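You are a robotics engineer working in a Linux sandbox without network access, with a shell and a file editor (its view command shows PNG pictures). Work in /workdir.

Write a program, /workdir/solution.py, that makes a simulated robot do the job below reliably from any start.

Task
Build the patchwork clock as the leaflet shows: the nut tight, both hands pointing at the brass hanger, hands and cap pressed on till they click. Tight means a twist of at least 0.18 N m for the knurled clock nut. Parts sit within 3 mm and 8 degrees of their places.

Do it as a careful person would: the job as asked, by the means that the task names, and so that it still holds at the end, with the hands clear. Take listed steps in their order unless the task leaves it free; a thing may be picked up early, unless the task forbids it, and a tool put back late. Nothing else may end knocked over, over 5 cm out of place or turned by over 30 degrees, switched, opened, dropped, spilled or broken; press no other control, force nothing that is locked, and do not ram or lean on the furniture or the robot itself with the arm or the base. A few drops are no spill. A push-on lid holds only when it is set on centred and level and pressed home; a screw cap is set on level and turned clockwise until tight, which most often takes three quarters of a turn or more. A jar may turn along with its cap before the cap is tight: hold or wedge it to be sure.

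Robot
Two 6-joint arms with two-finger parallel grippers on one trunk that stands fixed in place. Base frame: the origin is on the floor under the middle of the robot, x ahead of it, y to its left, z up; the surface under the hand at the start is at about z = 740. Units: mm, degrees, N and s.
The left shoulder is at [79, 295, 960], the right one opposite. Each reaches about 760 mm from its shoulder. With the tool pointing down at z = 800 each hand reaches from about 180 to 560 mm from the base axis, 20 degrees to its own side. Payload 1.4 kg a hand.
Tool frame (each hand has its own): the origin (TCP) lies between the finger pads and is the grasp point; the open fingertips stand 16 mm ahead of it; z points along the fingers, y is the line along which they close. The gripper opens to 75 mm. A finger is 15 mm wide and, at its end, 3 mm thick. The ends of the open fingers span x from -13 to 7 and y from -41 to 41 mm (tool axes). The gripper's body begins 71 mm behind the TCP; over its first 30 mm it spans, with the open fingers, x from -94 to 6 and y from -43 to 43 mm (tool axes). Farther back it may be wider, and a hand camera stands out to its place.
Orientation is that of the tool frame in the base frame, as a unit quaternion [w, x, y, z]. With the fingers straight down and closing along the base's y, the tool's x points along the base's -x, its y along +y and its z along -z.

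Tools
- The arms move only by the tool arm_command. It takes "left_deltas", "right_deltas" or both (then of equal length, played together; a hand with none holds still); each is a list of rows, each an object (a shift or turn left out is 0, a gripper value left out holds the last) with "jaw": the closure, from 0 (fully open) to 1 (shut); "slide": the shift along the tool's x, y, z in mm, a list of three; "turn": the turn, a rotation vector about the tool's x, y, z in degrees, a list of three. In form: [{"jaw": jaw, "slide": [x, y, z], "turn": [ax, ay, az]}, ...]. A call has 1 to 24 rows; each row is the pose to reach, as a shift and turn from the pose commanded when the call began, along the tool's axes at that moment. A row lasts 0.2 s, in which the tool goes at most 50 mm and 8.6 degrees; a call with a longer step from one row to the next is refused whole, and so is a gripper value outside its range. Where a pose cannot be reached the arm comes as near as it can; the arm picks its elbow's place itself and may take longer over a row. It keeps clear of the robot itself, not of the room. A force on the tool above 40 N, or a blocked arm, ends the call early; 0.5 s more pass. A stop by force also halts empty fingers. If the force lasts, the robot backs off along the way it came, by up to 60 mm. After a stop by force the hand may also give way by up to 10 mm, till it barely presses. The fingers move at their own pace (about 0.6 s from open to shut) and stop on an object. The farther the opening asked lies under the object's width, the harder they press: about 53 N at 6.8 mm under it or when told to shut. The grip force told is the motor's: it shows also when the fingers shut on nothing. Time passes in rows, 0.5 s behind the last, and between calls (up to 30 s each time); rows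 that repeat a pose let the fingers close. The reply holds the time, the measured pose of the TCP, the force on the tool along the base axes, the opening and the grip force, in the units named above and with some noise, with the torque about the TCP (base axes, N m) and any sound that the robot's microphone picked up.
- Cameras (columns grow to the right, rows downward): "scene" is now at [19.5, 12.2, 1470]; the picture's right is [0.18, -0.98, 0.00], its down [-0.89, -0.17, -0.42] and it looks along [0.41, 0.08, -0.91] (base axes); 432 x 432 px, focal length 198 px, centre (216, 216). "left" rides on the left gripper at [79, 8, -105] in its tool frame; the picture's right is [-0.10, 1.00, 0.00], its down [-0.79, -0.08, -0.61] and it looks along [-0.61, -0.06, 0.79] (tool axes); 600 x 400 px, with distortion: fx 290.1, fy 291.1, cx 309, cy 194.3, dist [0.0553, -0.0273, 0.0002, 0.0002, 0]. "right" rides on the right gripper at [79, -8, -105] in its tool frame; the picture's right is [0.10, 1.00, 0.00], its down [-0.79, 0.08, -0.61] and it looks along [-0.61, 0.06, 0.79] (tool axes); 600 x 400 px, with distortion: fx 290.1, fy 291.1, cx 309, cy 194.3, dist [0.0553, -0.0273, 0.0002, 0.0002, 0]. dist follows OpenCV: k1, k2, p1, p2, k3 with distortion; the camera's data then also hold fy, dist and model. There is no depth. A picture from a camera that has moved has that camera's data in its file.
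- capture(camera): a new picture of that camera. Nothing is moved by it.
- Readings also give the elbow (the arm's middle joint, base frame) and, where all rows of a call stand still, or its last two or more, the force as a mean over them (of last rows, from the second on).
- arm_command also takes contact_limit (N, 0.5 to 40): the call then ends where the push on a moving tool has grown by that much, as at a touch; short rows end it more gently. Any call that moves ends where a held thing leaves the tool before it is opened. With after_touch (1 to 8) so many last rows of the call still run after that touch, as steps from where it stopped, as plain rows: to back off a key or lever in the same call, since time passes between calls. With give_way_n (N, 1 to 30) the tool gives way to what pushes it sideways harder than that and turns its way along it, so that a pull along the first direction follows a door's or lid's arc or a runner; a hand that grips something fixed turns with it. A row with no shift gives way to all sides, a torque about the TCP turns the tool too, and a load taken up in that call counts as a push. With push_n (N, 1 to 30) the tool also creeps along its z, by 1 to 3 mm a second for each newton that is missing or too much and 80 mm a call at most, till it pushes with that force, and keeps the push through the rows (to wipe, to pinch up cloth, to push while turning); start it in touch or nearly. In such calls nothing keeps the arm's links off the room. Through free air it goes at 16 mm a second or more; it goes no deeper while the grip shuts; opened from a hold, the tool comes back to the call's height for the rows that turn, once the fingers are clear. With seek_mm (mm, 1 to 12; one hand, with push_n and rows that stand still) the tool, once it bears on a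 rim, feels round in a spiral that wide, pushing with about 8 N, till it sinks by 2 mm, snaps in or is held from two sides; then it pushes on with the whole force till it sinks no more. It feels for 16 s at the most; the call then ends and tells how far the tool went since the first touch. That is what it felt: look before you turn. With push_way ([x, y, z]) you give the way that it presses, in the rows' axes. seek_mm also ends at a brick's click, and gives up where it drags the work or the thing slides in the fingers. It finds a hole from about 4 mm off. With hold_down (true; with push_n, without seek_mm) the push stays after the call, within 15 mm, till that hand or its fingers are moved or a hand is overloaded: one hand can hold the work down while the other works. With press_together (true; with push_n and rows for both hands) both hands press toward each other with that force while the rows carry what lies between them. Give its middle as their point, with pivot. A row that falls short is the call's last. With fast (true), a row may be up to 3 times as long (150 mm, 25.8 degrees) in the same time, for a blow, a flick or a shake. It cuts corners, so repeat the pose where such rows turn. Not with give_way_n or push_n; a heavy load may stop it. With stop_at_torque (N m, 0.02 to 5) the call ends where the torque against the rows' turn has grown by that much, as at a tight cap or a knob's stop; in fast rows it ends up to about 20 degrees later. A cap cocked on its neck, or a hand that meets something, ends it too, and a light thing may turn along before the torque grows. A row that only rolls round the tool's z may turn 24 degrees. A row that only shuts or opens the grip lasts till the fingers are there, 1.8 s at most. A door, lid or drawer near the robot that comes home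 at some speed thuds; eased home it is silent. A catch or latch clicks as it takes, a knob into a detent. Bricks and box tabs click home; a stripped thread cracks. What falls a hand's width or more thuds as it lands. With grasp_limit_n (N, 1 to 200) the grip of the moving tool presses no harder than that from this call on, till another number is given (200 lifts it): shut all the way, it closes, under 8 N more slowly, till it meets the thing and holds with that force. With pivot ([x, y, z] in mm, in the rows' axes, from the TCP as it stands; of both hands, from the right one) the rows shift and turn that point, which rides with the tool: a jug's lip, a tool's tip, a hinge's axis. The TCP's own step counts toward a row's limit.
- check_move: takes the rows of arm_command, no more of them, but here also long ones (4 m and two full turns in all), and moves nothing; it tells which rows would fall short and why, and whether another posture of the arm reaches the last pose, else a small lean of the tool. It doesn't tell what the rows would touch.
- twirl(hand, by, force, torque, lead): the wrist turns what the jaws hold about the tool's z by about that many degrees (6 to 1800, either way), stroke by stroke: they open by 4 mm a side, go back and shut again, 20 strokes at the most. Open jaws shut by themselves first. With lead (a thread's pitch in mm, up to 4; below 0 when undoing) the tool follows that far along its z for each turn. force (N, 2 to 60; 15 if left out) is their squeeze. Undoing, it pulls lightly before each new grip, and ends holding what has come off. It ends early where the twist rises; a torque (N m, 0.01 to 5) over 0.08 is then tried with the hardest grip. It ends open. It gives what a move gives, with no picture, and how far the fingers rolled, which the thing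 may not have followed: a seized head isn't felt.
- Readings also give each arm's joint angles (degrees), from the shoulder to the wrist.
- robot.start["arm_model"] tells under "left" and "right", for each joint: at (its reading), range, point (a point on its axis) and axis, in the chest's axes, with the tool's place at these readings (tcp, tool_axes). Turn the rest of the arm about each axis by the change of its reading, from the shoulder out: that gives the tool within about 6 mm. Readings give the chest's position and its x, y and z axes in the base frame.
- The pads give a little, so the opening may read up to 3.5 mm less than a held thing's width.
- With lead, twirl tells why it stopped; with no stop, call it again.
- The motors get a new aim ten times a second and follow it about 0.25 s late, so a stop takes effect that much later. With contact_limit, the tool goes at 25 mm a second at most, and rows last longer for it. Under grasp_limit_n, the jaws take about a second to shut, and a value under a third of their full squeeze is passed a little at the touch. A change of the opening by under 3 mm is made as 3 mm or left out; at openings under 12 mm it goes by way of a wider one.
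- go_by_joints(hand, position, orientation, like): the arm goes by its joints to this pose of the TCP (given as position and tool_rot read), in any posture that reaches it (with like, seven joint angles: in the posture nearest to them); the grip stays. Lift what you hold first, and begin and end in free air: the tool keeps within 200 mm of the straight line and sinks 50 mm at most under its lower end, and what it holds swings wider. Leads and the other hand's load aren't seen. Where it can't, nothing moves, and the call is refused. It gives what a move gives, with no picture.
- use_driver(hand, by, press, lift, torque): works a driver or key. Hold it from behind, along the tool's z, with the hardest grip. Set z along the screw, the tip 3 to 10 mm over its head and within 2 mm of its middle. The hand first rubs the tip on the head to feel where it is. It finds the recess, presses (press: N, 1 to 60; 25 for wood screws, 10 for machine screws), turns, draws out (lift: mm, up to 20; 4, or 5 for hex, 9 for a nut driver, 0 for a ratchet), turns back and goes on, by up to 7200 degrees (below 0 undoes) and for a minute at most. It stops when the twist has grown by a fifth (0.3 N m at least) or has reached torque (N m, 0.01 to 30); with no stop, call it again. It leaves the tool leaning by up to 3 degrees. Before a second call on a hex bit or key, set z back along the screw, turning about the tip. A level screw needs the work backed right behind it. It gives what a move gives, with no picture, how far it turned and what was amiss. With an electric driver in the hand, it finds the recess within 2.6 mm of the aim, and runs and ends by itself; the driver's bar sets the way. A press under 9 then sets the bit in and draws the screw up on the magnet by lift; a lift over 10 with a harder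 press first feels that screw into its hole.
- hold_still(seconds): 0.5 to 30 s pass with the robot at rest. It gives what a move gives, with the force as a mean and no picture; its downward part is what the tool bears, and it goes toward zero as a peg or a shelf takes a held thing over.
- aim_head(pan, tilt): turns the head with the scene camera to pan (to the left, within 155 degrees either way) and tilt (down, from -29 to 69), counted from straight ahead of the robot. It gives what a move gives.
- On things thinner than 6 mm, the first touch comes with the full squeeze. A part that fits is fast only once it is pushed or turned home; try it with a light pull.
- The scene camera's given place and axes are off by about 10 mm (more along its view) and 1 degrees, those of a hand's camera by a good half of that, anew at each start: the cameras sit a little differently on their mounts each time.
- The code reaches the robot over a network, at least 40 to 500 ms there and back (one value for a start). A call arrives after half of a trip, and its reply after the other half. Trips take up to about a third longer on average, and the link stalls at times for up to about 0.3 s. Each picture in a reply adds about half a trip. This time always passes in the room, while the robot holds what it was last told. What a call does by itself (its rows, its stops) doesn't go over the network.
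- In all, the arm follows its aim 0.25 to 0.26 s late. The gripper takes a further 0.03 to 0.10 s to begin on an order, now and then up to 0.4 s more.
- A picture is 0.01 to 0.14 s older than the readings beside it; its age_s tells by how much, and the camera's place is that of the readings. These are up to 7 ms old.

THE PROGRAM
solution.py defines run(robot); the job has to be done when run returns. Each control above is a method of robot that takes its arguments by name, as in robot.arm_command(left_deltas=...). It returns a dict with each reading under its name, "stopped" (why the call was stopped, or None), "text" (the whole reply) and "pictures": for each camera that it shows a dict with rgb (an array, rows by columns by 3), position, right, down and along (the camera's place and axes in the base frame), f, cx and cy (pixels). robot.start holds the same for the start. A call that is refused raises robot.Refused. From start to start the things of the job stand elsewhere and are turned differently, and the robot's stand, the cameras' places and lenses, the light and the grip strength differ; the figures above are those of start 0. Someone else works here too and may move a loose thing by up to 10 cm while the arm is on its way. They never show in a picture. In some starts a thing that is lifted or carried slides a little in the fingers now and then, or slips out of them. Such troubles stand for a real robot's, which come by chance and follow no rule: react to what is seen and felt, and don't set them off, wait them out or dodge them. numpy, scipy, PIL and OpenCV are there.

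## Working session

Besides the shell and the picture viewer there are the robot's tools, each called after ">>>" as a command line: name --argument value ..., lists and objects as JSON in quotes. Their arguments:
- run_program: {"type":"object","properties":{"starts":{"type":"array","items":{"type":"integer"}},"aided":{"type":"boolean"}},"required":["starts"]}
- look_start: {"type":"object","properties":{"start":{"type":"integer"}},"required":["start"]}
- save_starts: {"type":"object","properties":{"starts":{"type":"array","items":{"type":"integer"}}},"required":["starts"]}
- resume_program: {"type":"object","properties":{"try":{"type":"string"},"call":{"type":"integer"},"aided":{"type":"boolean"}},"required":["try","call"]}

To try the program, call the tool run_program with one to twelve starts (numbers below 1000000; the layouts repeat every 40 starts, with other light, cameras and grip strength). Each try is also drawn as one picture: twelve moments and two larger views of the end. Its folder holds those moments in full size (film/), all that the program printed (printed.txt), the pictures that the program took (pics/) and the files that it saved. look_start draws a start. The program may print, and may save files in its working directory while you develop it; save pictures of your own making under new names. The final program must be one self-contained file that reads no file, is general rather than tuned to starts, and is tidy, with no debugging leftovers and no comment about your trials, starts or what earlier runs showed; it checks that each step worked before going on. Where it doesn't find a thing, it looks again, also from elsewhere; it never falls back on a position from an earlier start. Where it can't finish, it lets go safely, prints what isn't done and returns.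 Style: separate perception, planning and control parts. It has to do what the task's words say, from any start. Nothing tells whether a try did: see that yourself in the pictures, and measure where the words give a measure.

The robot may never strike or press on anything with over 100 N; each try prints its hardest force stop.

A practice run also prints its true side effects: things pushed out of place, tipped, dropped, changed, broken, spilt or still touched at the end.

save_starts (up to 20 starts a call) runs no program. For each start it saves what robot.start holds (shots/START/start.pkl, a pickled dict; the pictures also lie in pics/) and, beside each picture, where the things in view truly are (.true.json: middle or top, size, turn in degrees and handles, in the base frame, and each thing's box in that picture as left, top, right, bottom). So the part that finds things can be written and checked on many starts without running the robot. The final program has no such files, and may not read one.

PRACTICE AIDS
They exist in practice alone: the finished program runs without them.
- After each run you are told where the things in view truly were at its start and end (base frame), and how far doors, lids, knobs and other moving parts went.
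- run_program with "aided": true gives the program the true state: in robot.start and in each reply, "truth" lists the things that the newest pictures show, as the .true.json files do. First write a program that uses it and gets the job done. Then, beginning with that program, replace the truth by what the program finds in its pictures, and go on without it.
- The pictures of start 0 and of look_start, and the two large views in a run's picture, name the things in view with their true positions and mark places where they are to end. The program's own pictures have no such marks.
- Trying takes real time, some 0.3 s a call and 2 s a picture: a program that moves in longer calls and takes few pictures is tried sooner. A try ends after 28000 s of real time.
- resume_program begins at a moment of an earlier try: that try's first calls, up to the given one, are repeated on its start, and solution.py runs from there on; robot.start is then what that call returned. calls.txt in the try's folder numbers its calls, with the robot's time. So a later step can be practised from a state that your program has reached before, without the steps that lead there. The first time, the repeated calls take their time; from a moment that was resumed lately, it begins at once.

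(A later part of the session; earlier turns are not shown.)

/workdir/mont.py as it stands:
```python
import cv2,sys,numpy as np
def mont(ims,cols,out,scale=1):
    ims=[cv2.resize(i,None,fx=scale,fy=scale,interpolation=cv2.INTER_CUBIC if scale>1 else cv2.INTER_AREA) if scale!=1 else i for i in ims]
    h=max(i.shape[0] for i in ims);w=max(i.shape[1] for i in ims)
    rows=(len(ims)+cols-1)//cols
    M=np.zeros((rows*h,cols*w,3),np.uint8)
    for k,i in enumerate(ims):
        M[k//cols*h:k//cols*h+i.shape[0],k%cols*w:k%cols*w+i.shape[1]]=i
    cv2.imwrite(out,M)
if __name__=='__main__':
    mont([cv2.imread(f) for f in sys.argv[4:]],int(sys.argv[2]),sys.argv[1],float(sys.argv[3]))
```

```bash
cd /workdir && cat src/a_geometry.py src/b_shapes.py
```

```text
import itertools

import cv2
import numpy as np
from scipy.optimize import least_squares

# ======================================================================== geometry

UP = np.array([0.0, 0.0, 1.0])
TOOL_DOWN = np.diag([-1.0, 1.0, -1.0])


def rot_x(deg):
    c, s = np.cos(np.radians(deg)), np.sin(np.radians(deg))
    return np.array([[1, 0, 0], [0, c, -s], [0, s, c]])


def rot_y(deg):
    c, s = np.cos(np.radians(deg)), np.sin(np.radians(deg))
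    return np.array([[c, 0, s], [0, 1, 0], [-s, 0, c]])


def rot_z(deg):
    c, s = np.cos(np.radians(deg)), np.sin(np.radians(deg))
    return np.array([[c, -s, 0], [s, c, 0], [0, 0, 1]])


def from_rotvec(deg):
    return cv2.Rodrigues(np.radians(np.asarray(deg, float)))[0]


def to_rotvec(R):
    axis = np.array([R[2, 1] - R[1, 2], R[0, 2] - R[2, 0], R[1, 0] - R[0, 1]]) / 2
    sine, cosine = np.linalg.norm(axis), (np.trace(R) - 1) / 2
    if sine < 1e-4 and cosine < 0:
        return np.degrees(cv2.Rodrigues(R)[0].ravel())
    return axis * np.degrees(np.arctan2(sine, cosine)) / max(sine, 1e-12)


def from_quaternion(quat):
    w, *v = np.asarray(quat, float) / np.linalg.norm(quat)
    K = np.array([[0, -v[2], v[1]], [v[2], 0, -v[0]], [-v[1], v[0], 0]])
    return np.eye(3) + 2 * w * K + 2 * K @ K


def to_quaternion(R):
    turn = np.radians(to_rotvec(R))
    angle = np.linalg.norm(turn)
    return [float(np.cos(angle / 2)), *map(float, turn * np.sin(angle / 2) / max(angle, 1e-12))]


def nearest_rotation(M):
    u, _, v = np.linalg.svd(M)
    return u @ v


def wrap(deg):
    return (deg + 180.0) % 360.0 - 180.0


def bearing(v):
    return float(np.degrees(np.arctan2(v[1], v[0])))


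def flat_distance(a, b):
    return float(np.hypot(a[0] - b[0], a[1] - b[1]))


class Pose:
    """A rigid frame: origin p (mm) and axes R (columns) in its parent frame."""

    def __init__(self, p=(0, 0, 0), R=None):
        self.p = np.array(p, float)
        self.R = np.eye(3) if R is None else R

    def __matmul__(self, other):
        return Pose(self.p + self.R @ other.p, self.R @ other.R)

    def __call__(self, points):
        return np.asarray(points, float) @ self.R.T + self.p

    def inverse(self):
        return Pose(-self.R.T @ self.p, self.R.T)

    def shifted(self, offset):
        return Pose(self.p + offset, self.R)

    def raised(self, height):
        return self.shifted(UP * height)

    def nudged(self, step):
        """Shifted by step[:3] and turned about its own origin by step[3:], in the parent's axes."""
        return Pose(self.p + step[:3], from_rotvec(step[3:]) @ self.R)

    def step_to(self, other):
        return np.r_[other.p - self.p, to_rotvec(other.R @ self.R.T)]

    @property
    def yaw(self):
        return bearing(self.R[:, 0])

    @property
    def tilt(self):
        return float(np.degrees(np.arccos(np.clip(self.R[2, 2], -1, 1))))


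def level_pose(p, yaw):
    return Pose(p, rot_z(yaw))


class Kinematics:
    """Closed-form kinematics of one arm. Joints: base, shoulder, elbow, wrist pitch, wrist yaw, roll."""

    SHOULDER_OUT = 20.0
    UPPER_ARM = 264.0
    FOREARM = np.array([245.0, 0.0, 60.0])
    WRIST = 74.0
    HAND = np.array([166.3, 0.0, -44.0])
    FLANGE_TO_TOOL = np.array([[0.0, 0, 1], [0, 1, 0], [-1, 0, 0]])

    def __init__(self, side):
        self.sign = 1 if side == "right" else -1
        self.base = np.array([60.0, -300.0 * self.sign, 960.0])
        self.low = np.array([-148.0, -88, -62, -88, -88, -118])    # the elbow is kept from straightening
        self.high = np.array([148.0, 118, 85, 88, 88, 118])
        self.offsets = np.zeros(6)      # true joint angles less the readings

    def joints_from_reading(self, angles):
        s = self.sign
        return np.array([s * angles[0], angles[1], angles[3] - 90, angles[4], s * (90 - angles[5]), s * angles[6]])

    def reading_from_joints(self, q):
        s = self.sign
        return [float(v) for v in (s * q[0], q[1], 0, q[2] + 90, q[3], 90 - s * q[4], s * q[5])]

    def chain(self, q):
        """The tool's pose, and a point and the direction of each joint's axis."""
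        R1 = rot_z(q[0])
        R2 = R1 @ rot_y(q[1])
        R3 = R2 @ rot_y(q[2])
        R4 = R3 @ rot_y(q[3])
        R5 = R4 @ rot_z(q[4])
        R6 = R5 @ rot_x(q[5])
        shoulder = self.base + R1[:, 0] * self.SHOULDER_OUT
        elbow = shoulder + R2[:, 2] * self.UPPER_ARM
        pitch = elbow + R3 @ self.FOREARM
        wrist = pitch + R4[:, 0] * self.WRIST
        points = np.array([self.base, shoulder, elbow, pitch, wrist, wrist])
        axes = np.array([UP, R1[:, 1], R1[:, 1], R1[:, 1], R4[:, 2], R5[:, 0]])
        return Pose(wrist + R6 @ self.HAND, R6 @ self.FLANGE_TO_TOOL), points, axes

    def forward(self, q):
        return self.chain(q)[0]

    def jacobian(self, q, point=None):
        """Shift of a point on the tool (mm) and turn of the tool (degrees) for each degree of each joint."""
        tool, points, axes = self.chain(q)
        point = tool.p if point is None else point
        return np.vstack([np.cross(axes, point - points).T * np.pi / 180, axes.T])

    def inverse(self, tool):
        """The joints for a pose, whatever their ranges; the arm is stretched out toward a pose beyond its reach."""
        flange = tool.R @ self.FLANGE_TO_TOOL.T
        wrist = tool.p - flange @ self.HAND - self.base
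        q1 = bearing(wrist)
        M = rot_z(-q1) @ flange
        pitch = np.arctan2(-M[2, 0], M[0, 0])
        x = np.hypot(wrist[0], wrist[1]) - self.SHOULDER_OUT - self.WRIST * np.cos(pitch)
        z = wrist[2] + self.WRIST * np.sin(pitch)
        a, b = self.UPPER_ARM, np.hypot(*self.FOREARM[::2])
        span = min(max(np.hypot(x, z), 40), a + b - 0.1)
        q2 = np.arctan2(x, z) - np.arccos((a * a + span * span - b * b) / (2 * a * span))
        q3 = np.pi - np.arccos((a * a + b * b - span * span) / (2 * a * b)) - np.arctan2(*self.FOREARM[::2])
        q5, q6 = np.arcsin(min(max(M[1, 0], -1), 1)), np.arctan2(-M[1, 2], M[1, 1])
        return np.r_[q1, np.degrees([q2, q3, pitch - q2 - q3, q5, q6])]

    def margin(self, q):
        """Degrees left to the nearest end of a joint's range."""
        return float(min((q - self.offsets - self.low).min(), (self.high + self.offsets - q).min()))

    def nearest(self, tool, point):
        """Joints for a pose; where it is out of reach, the tool leans so that the point on it keeps its place."""
        q, low, high = self.inverse(tool), self.low + self.offsets + 3, self.high + self.offsets - 3
        if self.margin(q) >= 3:
            return q
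        q, weight = np.clip(q, low, high), np.array([1, 1, 1, 0.15, 0.15, 0.15])
        for _ in range(15):
            now = self.forward(q)
            error = np.r_[tool(point) - now(point), to_rotvec(tool.R @ now.R.T)] * weight
            J = self.jacobian(q, now(point)) * weight[:, None]
            pull = J.T @ error
            J[:, ((q <= low) & (pull < 0)) | ((q >= high) & (pull > 0))] = 0
            q = np.clip(q + np.clip(np.linalg.solve(J.T @ J + 0.01 * np.eye(6), J.T @ error), -8, 8), low, high)
        return q


# ======================================================================== the kit and the gripper


def prism(outline, bottom, top):
    outline = np.asarray(outline, float)
    return np.vstack([np.c_[outline, np.full(len(outline), float(z))] for z in (bottom, top)])


def mirrored(half):
    return list(half) + [(x, -y) for x, y in reversed(half) if y]


def circle(radius, corners=24):
    a = np.arange(corners) * 2 * np.pi / corners
    return radius * np.c_[np.cos(a), np.sin(a)]


def cylinder(radius, bottom, top, corners=24):
    return prism(circle(radius, corners), bottom, top)


class Kind:
    """A sort of part, as convex solids. Its frame lies in its underside, x toward a wide end or a point."""

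    def __init__(self, name, colour, solids, hole=0.0, count=1):
        self.name, self.colour, self.solids, self.hole, self.count = name, colour, solids, hole, count
        points = np.vstack(solids)
        self.height = float(points[:, 2].max())
        self.radius = float(np.hypot(points[:, 0], points[:, 1]).max())
        self.is_petal, self.is_hand = name.endswith("petal"), name.endswith("hand")
        self.is_round = not (self.is_petal or self.is_hand)
        self.depth_spread = 1.5 if self.is_petal else 0.1       # only a large outline tells how far away it is
        self.middle = np.array([0.35 * self.radius if self.is_hand else 4.0 * self.is_petal, 0, self.height / 2])

    def overturned(self, pose):
        """The pose with the same outline and the other side up."""
        return pose @ Pose(UP * (10.5 if self.is_petal else self.height), rot_x(180))

    def at(self, pose):
        return [pose(solid) for solid in self.solids]


PETAL_OUTLINE = np.array(mirrored([(-29.45, 5.8), (18.7, 18.65), (23.4, 16.9), (27.2, 11.7), (29.45, 3.8)]))
PETAL_BODY = np.vstack([prism(PETAL_OUTLINE, 0, 10.5), prism(0.4 * PETAL_OUTLINE, 11.5, 12)])
PETAL_COLOURS = ("red", "yellow", "green", "blue", "purple", "pink")
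PETALS = [Kind(colour + " petal", colour, [PETAL_BODY], count=2) for colour in PETAL_COLOURS]
HUB = cylinder(9.0, 0, 6.2)
MEDALLION = Kind("medallion", "cream", [cylinder(28.0, 0, 8, 36)], hole=5.3)
NUT = Kind("nut", "brass", [cylinder(12.6, 0, 8)], hole=5.2)
HOUR_HAND = Kind("hour hand", "black", [HUB, prism(mirrored([(7, 3.05), (35, 6), (50, 0)]), 0.6, 2)], hole=3.55)
MINUTE_HAND = Kind("minute hand", "black", [HUB, prism(mirrored([(7, 3.0), (53.3, 4), (76, 0)]), 0.6, 2)], hole=2.55)
CAP = Kind("cap", "orange", [np.vstack([cylinder(7.3, 0, 8), cylinder(3.6, 9.2, 9.5, 12)])], hole=1.5)
FASTENERS = [NUT, HOUR_HAND, MINUTE_HAND, CAP]
KINDS = [*PETALS, MEDALLION, *FASTENERS]            # in the leaflet's order

# The plate's frame lies in its face, at the shaft, with x toward the hanger.
TABLE_HEIGHT = 740.0
FACE_HEIGHT = TABLE_HEIGHT + 23.5
PLATE_RADIUS = 94.0
PLATE_DISC = np.vstack([cylinder(PLATE_RADIUS, -6.8, -0.9, 96), cylinder(PLATE_RADIUS - 0.9, -7.7, 0, 96)])
HANGER = prism(mirrored([(90, 11), (113, 11), (118.5, 9.5), (122.5, 5.5), (124, 0)]), -5.5, -2.5)
RIB_HEIGHT = 5.4
RIBS = [prism(mirrored([(47.45, 2), (66.8, 2)]), 0, RIB_HEIGHT) @ rot_z(-30 * hour).T for hour in range(12)]
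PETAL_SEATS = [level_pose(rot_z(-30 * hour)[:, 0] * 53.5, -30 * hour) for hour in range(12)]
SHAFT_STEPS = [(1.2, 50.5), (2.25, 45.5), (3.25, 37.5), (4.9, 28.7)]        # the radius and the top of each
SHAFT = [cylinder(radius, 0, top, 12) for radius, top in SHAFT_STEPS]
SHAFT_HEIGHT = SHAFT_STEPS[0][1]
SEATS = {kind: PETAL_SEATS[hour::6] for hour, kind in enumerate(PETALS)}
SEATS.update({kind: [Pose([0, 0, height])] for kind, height in (
    (MEDALLION, 12.0), (NUT, 20.0), (HOUR_HAND, 30.0), (MINUTE_HAND, 38.0), (CAP, 46.0))})
FREE_DROPS = {MEDALLION: 12.0, NUT: 24.7, HOUR_HAND: 31.5, MINUTE_HAND: 40.0, CAP: 47.0}    # how low each goes with no force

# One finger in tool axes, y counted from its pad: the edges that the hand camera sees, and its bulk.
FINGER_EDGES = np.array([[5.64, 17.05, -34.5], [5.61, 12.05, -22.5], [5.45, 7.67, -11.6], [5.44, 2.73, 15.86],
                         [4.54, 0.34, 16.03], [-5.62, 0.28, 15.94], [-18.41, 0.25, 1.66], [-28.4, 0.92, -9.5],
                         [-49.51, 2.18, -34.5]])
FINGER_SOLIDS = [np.array([[5.5, 0, 16], [5.5, 2.8, 16], [-5.6, 0, 16], [-5.6, 2.8, 16],
                           [5.5, 0, -11.6], [5.5, 7.7, -11.6], [-30, 0, -11.6], [-30, 7.7, -11.6]]),
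                 np.array([[5.5, 0, -11.6], [5.5, 7.7, -11.6], [-30, 0, -11.6], [-30, 7.7, -11.6],
                           [6, 0, -72], [6, 34, -62], [6, 34, -72], [-82, 0, -72], [-82, 24, -72]])]
PAD_OUTLINE = np.array([[5.5, 0, -11.6], [5.5, 0, 16], [-5.6, 0, 16], [-30, 0, -11.6]])
PALM = prism(mirrored([(-94, 48), (10, 48)]), -100, -63)
CAMERA_BODY = np.array([[x, y, z] for y in (-30, 30) for x, z in ((62, -118), (96, -92), (110, -110), (76, -136))])
# What the robot keeps apart: points of the hand, each with its least distance to the platform and to the arm's foot.
HAND_SPHERES = np.array([[x, side * y, z, platform, foot] for side in (-1, 1) for x, y, z, platform, foot in (
    (95, 12, -122, 15, 62), (-6, 34, 0, 25, 64), (-1, 53, -54, 19, 81), (-85, 50, -59, 22, 84), (-42, 16, -65, 57, 116))])
KEEP_OUT_MIDDLE, KEEP_OUT_HALF_SIZE = np.array([0, 0, 823.5]), np.array([157, 427, 30.5])
PLATFORM_FRONT, PLATFORM_END, PLATFORM_HEIGHTS = 167.0, 420.0, (793.5, 854.0)      # the black slab under the arms
FINGERTIP = np.array([0.0, 0.0, 16.0])
FULL_OPENING = 75.0


def finger_points(points, opening):
    """The given points of a finger, for both fingers, in tool axes."""
    return [(points + [0, opening / 2, 0]) * [1, side, 1] for side in (-1, 1)]


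def gripper_solids(opening):
    return [PALM] + [solid for piece in FINGER_SOLIDS for solid in finger_points(piece, opening)]


def filled(solid, steps):
    """Points on the straight lines between all corners of a convex solid."""
    a, b = np.triu_indices(len(solid), 1)
    points = np.linspace(solid[a], solid[b], steps).reshape(-1, 3)
    return np.unique(np.round(points / 1.5), axis=0) * 1.5


FINGER_CLOUD = np.vstack([FINGER_SOLIDS[0], filled(FINGER_SOLIDS[0], 7), filled(FINGER_SOLIDS[1], 7)])
BODY_CLOUD = np.vstack([filled(PALM, 5), filled(CAMERA_BODY, 4)])


def gripper_cloud(opening):
    return np.vstack([BODY_CLOUD, *finger_points(FINGER_CLOUD, opening)])
```

```bash
cd /workdir && cat hooks.py main_all.py build.py lg tl.py; cat ent.py
```

```text
def hooks():
    def rel(b): return b.scene.plate.inverse() @ b.hold.where
    def on_seat(b):
        r = rel(b)
        if b.hold.kind.is_petal: r = min(PETAL_SEATS, key=lambda s: np.linalg.norm(s.p - r.p)).inverse() @ r
        return pz(r)
    def true_rel(b):
        T = getattr(SPY, 'truth', None) or []
        P = [t for t in T if 'plate' in t['name']]
        if not P: return ''
        y = P[0]['yaw'] + 90; P = level_pose([*(np.array(P[0]['centre'][:2]) - 15 * rot_z(y)[:2, 0]), 764], y)
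        t = min(T, key=lambda t: np.linalg.norm(np.array(t['centre']) - b.hold.where.p) + 99 * (b.hold.kind.name.split()[0] not in t['name']))
        r = P.inverse() @ level_pose(np.array(t['centre']) - UP * t['size'][2] / 2, t['yaw'] + 90)
        if b.hold.kind.is_hand: r = r @ Pose([-(b.hold.kind.radius - 9) / 2, 0, 0])
        if b.hold.kind.is_petal: r = min(PETAL_SEATS, key=lambda s: np.linalg.norm(s.p - r.p)).inverse() @ r
        return f'TRUE {r.p.round(1)} {r.yaw:.0f} tilt {t["tilt"]}'
    wrap_('Builder', 'take_stock', None, lambda r, c, b: (log('offsets', [a.kin.offsets for a in b.arms], 'plate', b.scene.plate.p, b.scene.plate.yaw), [log(' part', p.kind.name, p.pose.p, round(p.pose.yaw)) for p in b.scene.loose]))
    wrap_(None, 'plan_carry', lambda *a, **k: (checkpoint(B, 'plan ' + (a[2][0].kind.name if a[2] else '-')), time.process_time())[1],
          lambda r, c, *a, **k: log('PLAN', r and (r.part.kind.name, r.start.arm.side, 'lean', r.start.grip.lean, 'exact', r.start.grip.exact, 'cramp %.0f' % r.start.cramp, 'from', r.part.pose.p, 'to', r.end.pose.p, 'seat' if r.seat else 'RELAY', 'q', r.start.q.round(), r.end.q.round()), '%.1fs' % (time.process_time() - c)))
    wrap_('Builder', 'sight_part', lambda b, arm, part: part.pose, lambda r, c, b, arm, part: log(' sight', c.step_to(r)))
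    wrap_('Hold', 'measure', None, lambda r, c, h, v, *a, **k: log('  hold', pz(h.tool_for(Pose()).inverse().inverse() @ h.grip.tool.inverse()), 'ag %.2f' % h.agreement, 'w', h.arm.opening))
    wrap_('Builder', 'sight_plate', lambda b, *a, **k: b.scene.plate, lambda r, c, b, *a, **k: log('  plate', c.step_to(b.scene.plate)))
    wrap_('Builder', 'observe', None, lambda r, c, b, *a, **k: log(' on seat', on_seat(b), true_rel(b)))
    wrap_('Arm', 'can_reach', None, lambda r, c, *a, **k: log('  can_reach', r))
    wrap_('Arm', 'step', lambda a, t, w: a.reading.copy(), lambda r, c, a, t, w: log('   step', *[f'J{j+1}{"+" if w[j] > 0 else "-"} want {t[j]:.2f} got {a.reading[j] - c[j]:.2f} (bias {a.bias[j]:.2f} lag {a.step_lag[j]:.2f})' for j in np.flatnonzero(w)], 'others %.2f' % abs((a.reading - c)[w == 0]).max()))
    wrap_('Arm', 'poise', lambda *a: SPY.n, lambda r, c, a, p, place, *x: log('  poised in', SPY.n - c, a.misses(p, place)[[0, 3]], 'gap %.1f' % (a.tool(p)[2] - place[2])))
    wrap_('Search', 'next_stroke', None, lambda r, c, s, o, h, *a: log(' STROKE from', o, 'to', s.end[:2], 'handy', h[:2]))
    wrap_('Arm', 'drag', lambda a, *x: a.reading.copy(), lambda r, c, a, p, sh, f: log('   drag pull %.1f' % f, 'moved', a.reading - c))
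    wrap_('Arm', 'line', None, lambda r, c, a, goal, *x, **k: log('   line miss', goal.step_to(a.tool), 'F', a.force))
    wrap_('Arm', 'sink', None, lambda r, c, a, p, h, *x, **k: log('  sink left %.2f' % (a.tool(p)[2] - h), B.hold and on_seat(B)))
    wrap_('Arm', 'squeeze', None, lambda r, c, a, f: log(' squeeze', a.opening))
    wrap_('Builder', 'travel', None, lambda r, c, b, a, goal, *x, **k: log('  travel miss', a.side, goal.step_to(a.tool)))
    for n in ('pick', 'set_down', 'fit_petal', 'find_rib', 'pass_step', 'release', 'fit_on_shaft', 'free_hands', 'search', 'inspect', 'review_plate', 'sweep', 'slide_plate', 'set_hand', 'tighten', 'press_on'):
        wrap_('Builder', n, lambda b, *a, n=n, **k: (log(n.upper()), n.startswith('fit') and checkpoint(b, n)), None)
    wrap_(None, 'find_strays', None, lambda r, c, v, k, *a: log(' STRAYS', k.name, [(p.p, round(p.tilt), round(p.yaw)) for p in r]))
    wrap_('Builder', 'carry')
    wrap_('Builder', 'lower', None, lambda r, c, b, **k: log('LOWERED', on_seat(b), true_rel(b)))
    wrap_('Hold', 'correct_height', None, lambda r, c, h, e: log('  corrected %.2f' % e))
    wrap_('Arm', 'press', None, lambda r, c, a, p, f, *x, **k: log('PRESS', f[2], 'F', a.force, 'at', B.scene.plate.inverse()(a.tool(p)), 'lead %.0f' % (a.kin.forward(a.command).p - a.kin.forward(a.reading).p)[2], 'w', a.opening))
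    wrap_('Builder', 'tighten', lambda b: checkpoint(b, 'tighten'))
    wrap_('Builder', 'press_on', lambda b, k: checkpoint(b, 'press_on ' + k.name))
    wrap_('Builder', 'snug_up', None, lambda r, c, b, a, m: log('SNUG', r, '%.2f' % a.twist_felt))
    wrap_('Builder', 'calibrate', None, lambda r, c, b, v: log('CALIBRATE', r))
    wrap_('Arm', 'twist', None, lambda r, c, a, p, ang, push=0, **k: push and log('TWIST', ang, push, 'J6 defl %.2f' % (a.command - a.slack)[5], 'T', a.torque, 'F', a.force, 'w', a.opening, 'at', B.scene.plate.inverse()(a.tool(p))))
    wrap_('Builder', 'grip_on_shaft', None, lambda r, c, b, st, f: log('GRIP', b.scene.plate.inverse()(st.arm.tool(r)), 'yaw %.1f' % b.scene.plate.yaw, tr('plate', 'd clock nut')))
    wrap_('Builder', 'shows_seated', None, lambda r, c, b, s, kind, *a, **k: log(' SEATED', kind.name, r, len(s), b.scene.skews.get(kind, '')))
    wrap_(None, 'fit_part', None, lambda r, c, v, kind, start, *a, **k: log('    fit', kind.name, fz(r), (start.inverse() @ r.pose).p, to_rotvec(start.R.T @ r.pose.R)))
    wrap_(None, 'fit_plate', None, lambda r, c, *a, **k: log('    fit plate', fz(r)) if B.scene.loose or B.scene.built else None)
HOOKS.append(hooks)
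_run = run
def run(robot):
    global SPY, B, STATE
    _, STATE_N, STATE = min(STATES, key=lambda s: abs(s[0] - robot.start.get('clock', 0))) if STATES and robot.start.get('clock', 1) > 0.5 else (0, 0, None)
    SPY = Spy(robot, STATE_N); install(); t = time.process_time()
    try:
        if STATE:
            B = load_state(zlib.decompress(base64.b64decode(STATE)), SPY)
            log('RESUMED', robot.start.get('clock'))
        else:
            B = Builder(SPY)
        main(B)
    except Exception:
        log(traceback.format_exc()); print(traceback.format_exc()[-200:])
    try: checkpoint(B, 'end')
    except Exception as e: print('no checkpoint', e)
    print('calls', SPY.n, 'clock', SPY.clock, 'cpu %.0f' % (time.process_time() - t))
def tr(*names): return [(t['centre'], t['yaw'], t['tilt']) for n in names for t in getattr(SPY, 'truth', []) if n in t['name']]
LIMIT = 1700
def main(b):
    try:
        if not STATE: b.take_stock()
        b.build()
    except Trouble as e: print('stopping:', e)
    b.withdraw()
    left = b.scene.unfinished()
    print("not done: " + ", ".join(kind.name for kind in left) if left else "the clock is built", b.scene.skews and {k.name[:4]: round(v, 1) for k, v in b.scene.skews.items()})
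    if b.scene.plate is not None:
        b.look_around(b.scene.level_plate.p, 2)
        b.withdraw()
#!/usr/bin/env python
"""build.py [main.py] [run:call ...]  ->  solution.py with the dev harness; 'final' -> the clean file"""
import sys,glob,base64,zlib,re
src=''.join(open(f).read() for f in sorted(glob.glob('/workdir/src/*.py')))
if sys.argv[1:]==['final']:
    open('/workdir/solution.py','w').write(src);sys.exit()
main=[a for a in sys.argv[1:] if a.endswith('.py')] or ['main_all.py'];states=[]
for a in sys.argv[1:]:
    if ':' in a:
        run,n=a.split(':');d='/workdir/runs/'+run
        clock=int(re.search(r'\[%s (\d+)s\] CHECKPOINT'%n,open(d+'/log.txt').read())[1])
        states.append((clock,int(n),base64.b64encode(zlib.compress(open(f'{d}/state_{n}.pkl','rb').read())).decode()))
open('/workdir/solution.py','w').write(src+open('/workdir/harness.py').read()+'STATES=%r\n'%states+open('/workdir/hooks.py').read()+open(main[0]).read())
#!/bin/bash
# lg run pattern [from] : filtered log
f=$(ls -d /workdir/runs/$1*|head -1)/log.txt
awk -F'[[ ]' -v a=${3:-0} -v b=${4:-99999} '($2+0>=a && $2+0<=b) || !/^\[/' $f | grep -E "$2" | sed -E "s/array\(|np.float64\(|'|\)//g; s/ +/ /g" | cut -c1-${W:-170}
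"""tl.py RUN [starts]: timeline of each start"""
import sys,glob,re
for d in sorted(glob.glob(f'/workdir/runs/{sys.argv[1]}*'),key=lambda d:int(d.split('start')[1])):
    if len(sys.argv)>2 and d.split('start')[1] not in sys.argv[2].split(','): continue
    out=[];strokes=0
    for l in open(d+'/log.txt'):
        m=re.match(r'\[(\d+) \d+s\] (.*)',l)
        if not m: continue
        n,t=m.groups();t=t.strip()
        if t.startswith('STROKE'): strokes+=1
        e=None
        if t.startswith('PLAN') and 'None' not in t[:12]:
            k=re.search(r"'([a-z ]+)', '(\w)",t);e=k[1][:3]+k[2].upper()+('>' if 'RELAY' in t else '')
        elif t.startswith('TROUBLE'): e='!'+' '.join(t.split()[2:3])
        elif re.match(r'(TIGHTEN|PRESS_ON|SET_HAND|SLIDE_PLATE|SEARCH|REVIEW_PLATE)',t): e=t.split()[0][:6]
        if e:
            if strokes: out.append(f'({strokes})');strokes=0
            out.append(f'{n}:{e}' if e[0]!='!' else e)
    print(d.split('start')[1],' '.join(out),n,'\n')
"""ent.py RUN minstrokes [kindpattern] [maxlines]: compact stroke histories"""
import sys,glob,re
num=r'-?\d+\.?\d*(?:e-?\d+)?'
for d in sorted(glob.glob(f'/workdir/runs/{sys.argv[1]}*'),key=lambda d:int(d.split('start')[1])):
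    cur=None;plan=''
    def flush():
        if cur and sum('>' in c for c in cur)>=int(sys.argv[2]) and re.search(sys.argv[3] if len(sys.argv)>3 else '',plan):
            print('==',d.split('start')[1],plan);k=int(sys.argv[4]) if len(sys.argv)>4 else 9
            for c in (cur if len(cur)<=k else cur[:k-2]+cur[-2:]): print('   ',c)
    for l in open(d+'/log.txt'):
        m=re.match(r'\[(\d+) \d+s\] (.*)',l)
        if not m: continue
        n,t=m.groups();t=t.strip()
        if t.startswith('PLAN'):
            flush();cur=[];k=re.search(r"'([a-z ]+)', '(\w+)', 'lean', (-?\d+)",t);plan=k and f'{n} {k[1]} {k[2]} lean {k[3]} q '+re.sub(r'\s|\.','',t.split('array(')[-1].split(')')[0]) or ''
        elif cur is None: continue
        elif t.startswith('on seat'):
            v=[float(x) for x in re.findall(num,t)];cur.append(f'{n} '+'%5.1f %5.1f %5.1f r %4.1f %4.1f %4.1f'%tuple(v[:6])+(' T %4.1f %4.1f %4.0f y%2.0f t%1.0f'%tuple(v[6:11]) if len(v)>10 else ''))
        elif t.startswith('STROKE') and cur:
            v=[float(x) for x in re.findall(num,t)];cur[-1]+=' > %4.1f %4.1f'%tuple(v[3:5])
        elif t.startswith('drag') and cur: cur[-1]+=' p'+t.split()[2]
        elif t.startswith('TROUBLE'): cur.append(t[:50])
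    flush()
```

```bash
cd /workdir && cat dev.py show.py zoom.py ed.py; ls runs | tail -15
```

```text
import glob,pickle,json,sys
_src=''.join(open(f).read() for f in sorted(glob.glob('/workdir/src/*.py')))
exec(compile(_src,'SRC','exec'))
open('/workdir/tmp/SRC.py','w').write(_src)
from mont import mont
np.set_printoptions(precision=2,suppress=True,linewidth=200)
def rundir(run): return sorted(glob.glob(f'/workdir/runs/{run}*'),key=len)[0]
def load(run): return pickle.load(open(glob.glob(f'/workdir/runs/{run}*/log.pkl')[0],'rb'))
def draw(view,items,scale=3):
    im=cv2.resize(np.ascontiguousarray(view.raw[...,::-1]),None,fx=scale,fy=scale,interpolation=cv2.INTER_CUBIC)
    for solids,pose,col in items:
        for s in solids:
            u=(view.project(pose(s))+.5)*scale-.5
            cv2.polylines(im,[cv2.convexHull(np.round(np.clip(u,-9000,9000)*8).astype(np.int32))],True,col,1,cv2.LINE_AA,3)
    return im
def crop(im,view,p,w,h,scale=3):
    u=(view.project(p)*scale).astype(int);x=int(np.clip(u[0]-w//2,0,im.shape[1]-w));y=int(np.clip(u[1]-h//2,0,im.shape[0]-h));return im[y:y+h,x:x+w]
exec(open('/workdir/harness.py').read())
def replies(run):
    f=open(rundir(run)+'/replies.pkl','rb');out={}
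    while True:
        try: n,name,kw,r=pickle.load(f)
        except EOFError: return out
        r['name'],r['kw']=name,kw
        if name=='capture': r={**{k:v for k,v in out[n-1].items() if k.startswith(('left','right'))},**r}
        out[n]=r
def state(run,n): return load_state(open(f'{rundir(run)}/state_{n}.pkl','rb').read())
def view_of(arm,r):
    arm.note(r);p=dict(r['pictures'][arm.side]);p['rgb']=cv2.imdecode(p['rgb'],1)
    return View(p,arm.reading,arm.tool,arm.mount,arm.opening,arm.white)
import os,re as _re
def checkpoints(run): return sorted(int(_re.search(r'\d+',f)[0]) for f in os.listdir(rundir(run)) if f.startswith('state'))
def state_before(run,n): return state(run,max(c for c in checkpoints(run) if c<=n))
"""show.py run call[,call..] : pictures side by side"""
from dev import *
R=replies(sys.argv[1]);ns=[int(n) for n in sys.argv[2].split(',')]
mont([cv2.imdecode(list(R[n]['pictures'].values())[0]['rgb'],1)[...,::-1].copy() for n in ns],min(len(ns),int(sys.argv[4]) if len(sys.argv)>4 else 2),'tmp/a.png',float(sys.argv[3]) if len(sys.argv)>3 else 1)
"""zoom.py run:call[,call] ... [-l colour] : crops round the fingers, optionally with a likeness map"""
from dev import *
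args=sys.argv[1:];col=None;box=(200,90,440,290)
if '-l' in args: i=args.index('-l');col=args[i+1];del args[i:i+2]
if '-b' in args: i=args.index('-b');box=eval(args[i+1]);del args[i:i+2]
ims=[];sc=400/(box[2]-box[0])
for a in args:
    run,ns=a.split(':');R=replies(run)
    for n in map(int,ns.split(',')):
        while not R[n].get('pictures'): n+=1
        b=state_before(run,max(n,min(checkpoints(run))));side=list(R[n]['pictures'])[0];v=view_of(b.arms[side=='right'],R[n])
        cut=lambda im:cv2.resize(np.ascontiguousarray(im[box[1]:box[3],box[0]:box[2]]),None,fx=sc,fy=sc,interpolation=cv2.INTER_CUBIC)
        im=cut((np.clip(v.rgb/1.3,0,1)**.7*255).astype(np.uint8)[...,::-1]);cv2.putText(im,f'{run[4:]} {n}',(3,14),0,.5,(0,0,255));ims.append(im)
        if col: ims.append(cut(np.dstack([(v.likeness(col)*255).astype(np.uint8)]*3)))
while len(ims)%4: ims.append(ims[0]*0)
cv2.imwrite('tmp/a.png',np.vstack([np.hstack(ims[k:k+4]) for k in range(0,len(ims),4)]))
def sub(f,a,b,cnt=1):
    s=open(f).read();assert a in s,(f,a);open(f,'w').write(s.replace(a,b,cnt))
def between(f,a,b,new):
    s=open(f).read();i=s.index(a);j=s.index(b,i) if b else len(s);open(f,'w').write(s[:i]+new+s[j:])
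A,B,C,D,E,F=['/workdir/src/'+n for n in ('a_geometry.py','b_shapes.py','c_perception.py','d_planning.py','e_control.py','f_task.py')]
034_start8
034_start9
035_start0
036_start0
036_start1
036_start10
036_start12
036_start15
036_start2
036_start3
036_start4
036_start5
036_start6
036_start8
036_start9
```

```bash
cd /workdir && cat src/c_perception.py | sed -n 1,330p
```

```text
# ======================================================================== perception

# colour: hue, hue tolerance, least saturation, least and greatest value, all relative to the bare table
COLOURS = {"red": (0, 10, 0.36, 0.10, 9), "yellow": (51, 12, 0.42, 0.25, 9), "green": (116, 32, 0.26, 0.05, 9),
           "blue": (221, 20, 0.20, 0.10, 9), "purple": (269, 22, 0.22, 0.10, 9), "pink": (336, 14, 0.13, 0.15, 9),
           "brass": (35, 12, 0.55, 0.08, 1.2), "orange": (19, 10, 0.45, 0.08, 9), "wood": (39, 17, 0.14, 0.35, 9),
           "cream": (48, 28, 0.045, 0.80, 9)}


def ramp(x, middle, width):
    return np.clip((x - middle) / width + 0.5, 0, 1)


def sample(image, uv):
    uv = np.asarray(uv, np.float32)
    return cv2.remap(image, uv[..., 0], uv[..., 1], cv2.INTER_LINEAR, borderMode=cv2.BORDER_REPLICATE)


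def fill_hulls(outlines, shape):
    out = np.zeros(shape, np.uint8)
    for uv in outlines:
        cv2.fillConvexPoly(out, cv2.convexHull(np.round(np.clip(uv, -3000, 3000) * 8).astype(np.int32)), 1, shift=3)
    return out


def table_colour(rgb, guess=None):
    """The colour of the bare table: the commonest light grey in the picture."""
    pixels = rgb[:260:4, ::4].reshape(-1, 3).astype(float) + 1
    white = np.ones(3) if guess is None else guess / guess.mean()
    for tolerance in ((0.22, 0.10, 0.05) if guess is None else (0.07,)):
        balanced = pixels / white
        grey = pixels[(np.ptp(balanced, axis=1) < tolerance * balanced.max(1)) & (balanced.min(1) > 75)]
        if len(grey) < 150:
            return np.full(3, 190.0) if guess is None else guess
        colour = np.median(grey, axis=0)
        white = colour / colour.mean()
    return colour


class View:
    """A hand camera's picture, with the joint readings and the poses of the tool and the camera."""

    def __init__(self, picture, reading, tool, mount, opening, white):
        self.fx, self.fy = picture["f"], picture.get("fy", picture["f"])
        self.cx, self.cy = picture["cx"], picture["cy"]
        self.dist = np.array(picture.get("dist", np.zeros(5)), float)
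        self.picture, self.raw = picture, picture["rgb"]
        self.size = np.array(self.raw.shape[1::-1])
        self.reading, self.opening = reading, opening
        level = table_colour(self.raw, white).mean() / white.mean()
        self.rgb = (self.raw / (white * level)).astype(np.float32)
        self.hsv = cv2.cvtColor(cv2.GaussianBlur(self.rgb, (0, 0), 0.6), cv2.COLOR_RGB2HSV)
        self.place(tool, mount)

    def place(self, tool, mount):
        self.tool, self.camera = tool, tool @ mount
        pixels = np.stack(np.meshgrid(*(np.arange(1.5, size, 4) for size in self.size)), -1)
        spots = [self.on_plane(pixels, min(height, self.camera.p[2])) for height in PLATFORM_HEIGHTS]
        beyond = np.min([np.maximum(s[:, 0] - PLATFORM_FRONT, abs(s[:, 1]) - PLATFORM_END) for s in spots], axis=0)
        beyond = cv2.resize(beyond.reshape(len(pixels), -1), self.raw.shape[1::-1])
        black = cv2.dilate((self.likeness("black") > 0.5).astype(np.uint8), np.ones((5, 5)))
        self.platform = beyond < np.where(black, 18, -10)

    def local(self, points):
        return (np.asarray(points, float) - self.camera.p) @ self.camera.R

    def lens(self, X):
        """Pixels of points given in the camera's axes."""
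        depth = np.maximum(X[..., 2], 5.0)
        x, y = X[..., 0] / depth, X[..., 1] / depth
        r2 = np.minimum(x * x + y * y, 2.2)
        k1, k2, p1, p2, k3 = self.dist
        gain = 1 + r2 * (k1 + r2 * (k2 + r2 * k3))
        return np.stack([self.fx * (x * gain + 2 * p1 * x * y + p2 * (r2 + 2 * x * x)) + self.cx,
                         self.fy * (y * gain + p1 * (r2 + 2 * y * y) + 2 * p2 * x * y) + self.cy], -1)

    def project(self, points):
        return self.lens(self.local(points))

    def rays(self, uv):
        matrix = np.array([[self.fx, 0, self.cx], [0, self.fy, self.cy], [0, 0, 1]])
        flat = cv2.undistortPoints(np.asarray(uv, float).reshape(-1, 1, 2), matrix, self.dist).reshape(-1, 2)
        return np.c_[flat, np.ones(len(flat))] @ self.camera.R.T

    def on_plane(self, uv, height):
        """Where the rays of these pixels meet a level plane; far away for rays that miss it."""
        rays = self.rays(uv)
        return self.camera.p + rays * ((height - self.camera.p[2]) / np.minimum(rays[:, 2:], -0.02))

    def inside(self, uv, border=4):
        return np.all((uv > border) & (uv < self.size - 1 - border), axis=-1)

    def mask(self, solids, grow=0):
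        """The pixels that convex solids, given in the room's frame, cover."""
        out = fill_hulls([self.project(solid) for solid in solids], self.raw.shape[:2])
        if grow:
            out = cv2.dilate(out, cv2.getStructuringElement(cv2.MORPH_ELLIPSE, (2 * grow + 1,) * 2))
        return out > 0

    def hidden(self, solids=(), grow=3):
        """The pixels behind the robot's platform, the gripper or the given solids."""
        return self.platform | self.mask([self.tool(s) for s in gripper_solids(self.opening)] + list(solids), grow)

    def covered(self, mask, uv):
        ij = np.clip(np.round(uv).astype(int), 0, self.size - 1)
        return mask[ij[..., 1], ij[..., 0]]

    def likeness(self, colour):
        """For each pixel, from 0 to 1, how much it looks like this colour."""
        hue, saturation, value = np.moveaxis(self.hsv, 2, 0)
        if colour in ("black", "blacker than shade"):
            light = ramp(value, 0.48, 0.3) if colour == "black" else ramp(np.log(value + 0.02), -1.2, 2.0)
            return (1 - light) * (1 - ramp(saturation * value, 0.13, 0.08))
        if colour == "dark":
            around = cv2.blur(cv2.morphologyEx(value, cv2.MORPH_CLOSE, np.ones((35, 35))), (15, 15))
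            return 1 - ramp(value / (around + 0.01), 0.62, 0.6)
        centre, tolerance, least, darkest, lightest = COLOURS[colour]
        like = ramp(tolerance - abs(wrap(hue - centre)), 0, 0.6 * tolerance) * ramp(saturation, least, 0.7 * least)
        like *= ramp(value, darkest, 0.1) * (1 - ramp(value, lightest, 0.2))
        if colour == "cream":
            like *= 1 - ramp(saturation, 0.25, 0.06)
        return like


def outline_samples(view, solid, pose, spacing):
    """Points along a convex solid's outline in the picture: in its own frame, as pixels, and outward normals."""
    X = view.local(pose(solid))
    flat = X[:, :2] / np.maximum(X[:, 2:], 5.0) * view.fx
    corners = cv2.convexHull(flat.astype(np.float32), returnPoints=False, clockwise=False).ravel()
    ring = np.r_[corners, corners[0]]
    run = np.r_[0, np.cumsum(np.linalg.norm(np.diff(flat[ring], axis=0), axis=1))]
    at = np.linspace(0, run[-1], int(np.clip(run[-1] / spacing, 8, 250)), endpoint=False) + 0.3
    edge = np.clip(np.searchsorted(run, at) - 1, 0, len(corners) - 1)
    along = solid[ring[edge + 1]] - solid[ring[edge]]
    points = solid[ring[edge]] + along * ((at - run[edge]) / (np.diff(run)[edge] + 1e-9))[:, None]
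    uv = view.project(pose(points))
    tangent = view.project(pose(points + 0.01 * along)) - uv
    tangent /= np.linalg.norm(tangent, axis=1, keepdims=True) + 1e-12
    return points, uv, np.c_[tangent[:, 1], -tangent[:, 0]]


def find_edges(view, likeness, uv, normals, reach):
    """How far along each normal the likeness ends (pixels), and whether it clearly does; with none, any edge will do."""
    step = 0.25
    offsets = np.arange(-reach - 2, reach + 2 + step, step)
    path = uv[:, None] + normals[:, None] * offsets[None, :, None]
    colour = sample(view.rgb, path)
    slope = np.linalg.norm(colour[:, 11:-5] - colour[:, 5:-11], axis=2)
    if likeness is None:
        fall = worth = np.ones_like(slope)
    else:
        like = sample(likeness, path)
        fall = like[:, :-16] - like[:, 16:]
        worth = np.maximum(fall, 0) * (1.1 - like[:, 16:]) ** 2
    offsets = offsets[8:-8]
    best = (worth * slope * (1 - 0.3 * abs(offsets) / reach)).argmax(1)
    rows = np.arange(len(uv))
    peak = slope[rows, best]
    weight = np.maximum(slope - 0.6 * peak[:, None], 0) * (abs(offsets - offsets[best][:, None]) < 1.3)
    shift = (weight * offsets).sum(1) / (weight.sum(1) + 1e-9)
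    return shift, (fall[rows, best] > 0.24) & (peak > 0.04) & (best > 0) & (best < len(offsets) - 1)


class Feature:
    """A convex solid whose outline shows against a different colour, unless the given pixels hide it."""

    def __init__(self, solid, likeness, hidden, spacing=2.5):
        self.solid, self.likeness, self.hidden, self.spacing = solid, likeness, hidden, spacing


class Fit:
    """A fitted pose, the share of the visible outline that agrees with it, and how firmly it is fixed."""

    def __init__(self, pose, agreement=0.0, points=0, visible=0.0, information=None):
        self.pose, self.agreement, self.points, self.visible = pose, agreement, points, visible
        self.information = np.zeros((6, 6)) if information is None else information


def match_outlines(view, features_at, pose, reach):
    """Model points, the edge pixels found for them, their normals, and the counts in view and in all."""
    found, in_view, total = [], 0, 0
    for feature in features_at(pose):
        points, uv, normals = outline_samples(view, feature.solid, pose, feature.spacing)
        total += len(uv)
        keep = view.inside(uv) & ~view.covered(feature.hidden, uv)
        if not keep.any():
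            continue
        points, uv, normals = points[keep], uv[keep], normals[keep]
        in_view += len(uv)
        shift, clear = find_edges(view, feature.likeness, uv, normals, reach)
        edges = uv + normals * shift[:, None]
        clear &= ~view.covered(feature.hidden, edges)
        found.append(np.c_[points, edges, normals][clear])
    found = np.vstack(found) if found else np.zeros((0, 7))
    return found[:, :3], found[:, 3:5], found[:, 5:], in_view, total


def fit_outlines(view, features_at, start, spread, reaches=(6, 3, 2), axes=np.eye(3)):
    """Refines a pose until the features' outlines lie on the picture's edges.

    spread: how far it may lie from the start, as three shifts (mm) and three turns (degrees) along the axes.
    """
    pixel_noise = 0.7
    both = np.kron(np.eye(2), axes)
    stiffness = both @ np.diag(1 / np.square(spread)) @ both.T
    pose, fit = start, Fit(start)
    for reach in reaches:
        points, edges, normals, in_view, total = match_outlines(view, features_at, pose, reach)
        if len(points) < 6:
            return Fit(pose, visible=in_view / max(total, 1))

        def misfit(trial):
            return ((view.project(trial(points)) - edges) * normals).sum(1)

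        for scale in (reach / 2, reach / 3, reach / 4):
            error = misfit(pose)
            J = np.column_stack([(misfit(pose.nudged(0.02 * axis)) - error) / 0.02 for axis in np.eye(6)])
            weight = 1 / (1 + (error / scale) ** 2) / pixel_noise ** 2
            information = J.T @ (J * weight[:, None])
            pull = J.T @ (weight * error) + stiffness @ start.step_to(pose)
            pose = pose.nudged(-np.linalg.solve(information + stiffness, pull))
        agreeing = int((abs(misfit(pose)) < 0.9).sum())
        fit = Fit(pose, agreeing / in_view, agreeing, in_view / total, information)
    return fit


def part_features(view, kind, hidden):
    """A function that lists the outlines of a part at a given pose."""
    if kind is MEDALLION:
        foot, face = (cylinder(kind.radius, height, height, 36) for height in (0, kind.height))
        hole = Feature(cylinder(kind.hole, kind.height, kind.height, 16), view.likeness("dark"), hidden, 1.2)
        return lambda pose: [hole, Feature(face, None, hidden, 3.5),
                             Feature(foot, None, hidden | view.mask([pose(face)], 2), 3.5)]
    like = view.likeness("blacker than shade" if kind.is_hand else kind.colour)

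    def features_at(pose):
        if len(kind.solids) == 1:
            return [Feature(kind.solids[0], like, hidden, 2.5 if kind.is_petal else 1.5)]
        hub, blade = kind.solids
        return [Feature(hub, like, hidden | view.mask([pose(blade)], 2), 1.2),
                Feature(blade, like, hidden | view.mask([pose(hub)], 2))]
    return features_at


def fit_part(view, kind, start, spread, behind=(), reaches=(6, 3, 2), axes=np.eye(3)):
    """Fits a part near a given pose; behind: solids that may hide some of it."""
    return fit_outlines(view, part_features(view, kind, view.hidden(behind, 2)), start, spread, reaches, axes)


def apparent_shift(view, solid, pose, other):
    """How far apart (mm, across the line of sight) a solid's corners show in two poses."""
    pixels = np.sqrt(np.square(view.project(pose(solid)) - view.project(other(solid))).sum(1).mean())
    return float(pixels * view.local(pose.p)[2] / view.fx)


def seated_pose(view, kind, pose, behind):
    """A part's pose if the picture shows it in the given one, a hand perhaps a little turned; else None."""
    starts = [pose @ level_pose([0, 0, 0], yaw) for yaw in (range(-24, 25, 6) if kind.is_hand else [0])]
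    fit = max((fit_part(view, kind, start, [1.5, 1.5, 1.5, 3, 3, 3], behind, (8, 4, 2)) for start in starts),
              key=lambda fit: fit.points * fit.agreement)
    seen = Pose(fit.pose.p, pose.R) if kind.is_hand else fit.pose
    return fit.pose if fit.agreement > 0.45 and apparent_shift(view, kind.solids[0], pose, seen) < 2.6 else None


def fit_plate(view, start, spread, built=(), others=(), reaches=(6, 3, 2)):
    """Fits the plate by its rim, hanger, bare ribs and seated petals.

    built: the kinds and seats of the parts on it; others: solids in the room that may hide some of it.
    """
    petals = [(kind, seat) for kind, seat in built if kind.is_petal]
    petals.sort(key=lambda petal: np.linalg.norm(start(petal[1].p) - view.camera.p))
    middle = SHAFT + [solid for kind, seat in built if not kind.is_petal for solid in kind.at(seat)]
    like = {colour: view.likeness(colour) for colour in {"wood", "dark", "brass"} | {k.colour for k, _ in petals}}

    def features_at(pose):
        hidden = view.hidden([pose(solid) for solid in middle] + list(others))
        features = []
        for kind, seat in petals:
            features.append(Feature(seat(PETAL_BODY), like[kind.colour], hidden, 5))
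            hidden = hidden | view.mask([pose(seat(PETAL_BODY))], 2)
        return features + [Feature(rib, like["dark"], hidden) for rib in RIBS] + [
            Feature(PLATE_DISC, like["wood"], hidden | view.mask([pose(HANGER)], 3), 5),
            Feature(HANGER, like["brass"], hidden | view.mask([pose(PLATE_DISC)], 3), 4)]
    return fit_outlines(view, features_at, start, spread, reaches)


def find_plate(view, around, reach, built=()):
    """Looks for the plate within reach of a point: a coloured disc on the bare table, then its turn."""
    cell, hidden = 4.0, view.hidden()
    steps = np.arange(-reach - 120, reach + 121, cell)
    grid = np.stack(np.meshgrid(around[0] + steps, around[1] + steps, [FACE_HEIGHT], indexing="ij"), -1)[:, :, 0]

    def evidence(image, points):
        uv = view.project(points)
        seen = view.inside(uv) & ~view.covered(hidden, uv)
        return (2 * sample(image, uv.reshape(-1, uv.shape[-2], 2)).reshape(seen.shape) - 1) * seen

    radius = np.hypot(*np.meshgrid(*[np.arange(-120, 121, cell)] * 2))
    pattern = ((radius > 35) & (radius < 90)) - 1.3 * ((radius > 101) & (radius < 120))
    scores = cv2.matchTemplate(evidence(ramp(view.hsv[..., 1], 0.14, 0.08), grid).astype(np.float32),
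                               pattern.astype(np.float32), cv2.TM_CCORR) / abs(pattern).sum()
    marks = [("brass", np.array([[x, y, -2] for x in (103, 110, 117) for y in (-7, 7)]))]
    for rib, seat in zip(RIBS, PETAL_SEATS):
        seated = [kind.colour for kind, place in built if place is seat]
        marks.append((seated[0], seat([[0, 0, 11], [15, 0, 11]])) if seated
                     else ("dark", seat([[-1, 0, 4], [9, 0, 4]])))
    like = {colour: cv2.GaussianBlur(view.likeness(colour), (0, 0), 1.5) for colour, _ in marks}
    shifts = np.array([[x, y, 0] for x in range(-9, 10, 3) for y in range(-9, 10, 3)])
    turns = np.array([rot_z(yaw) for yaw in range(0, 360, 3)])
    best = None
    for _ in range(3):
        row, column = np.unravel_index(scores.argmax(), scores.shape)
        if scores[row, column] < 0.25:
            break
        scores[max(row - 15, 0):row + 15, max(column - 15, 0):column + 15] = -1
        middles = grid[row + 30, column + 30] + shifts
        votes = sum(evidence(like[colour], middles[:, None, None] + points @ turns.transpose(0, 2, 1)).sum(2)
                    for colour, points in marks)
        shift, turn = np.unravel_index(votes.argmax(), votes.shape)
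        fit = fit_plate(view, Pose(middles[shift], turns[turn]), [20, 20, 20, 5, 5, 5], built, (), (8, 5, 3, 2))
        if fit.agreement > 0.55 and fit.visible > 0.3 and (best is None or fit.points > best.points):
            best = fit
    return best


def hanger_votes(view, plate):
    """For each of the twelve hours of a plate's pose, how much brass shows beyond the rim."""
    points = np.array([[x, y, -2] for x in (104, 109, 114, 119) for y in (-7, 7)])
    uv = view.project(plate(np.array([points @ seat.R.T for seat in PETAL_SEATS])))
```

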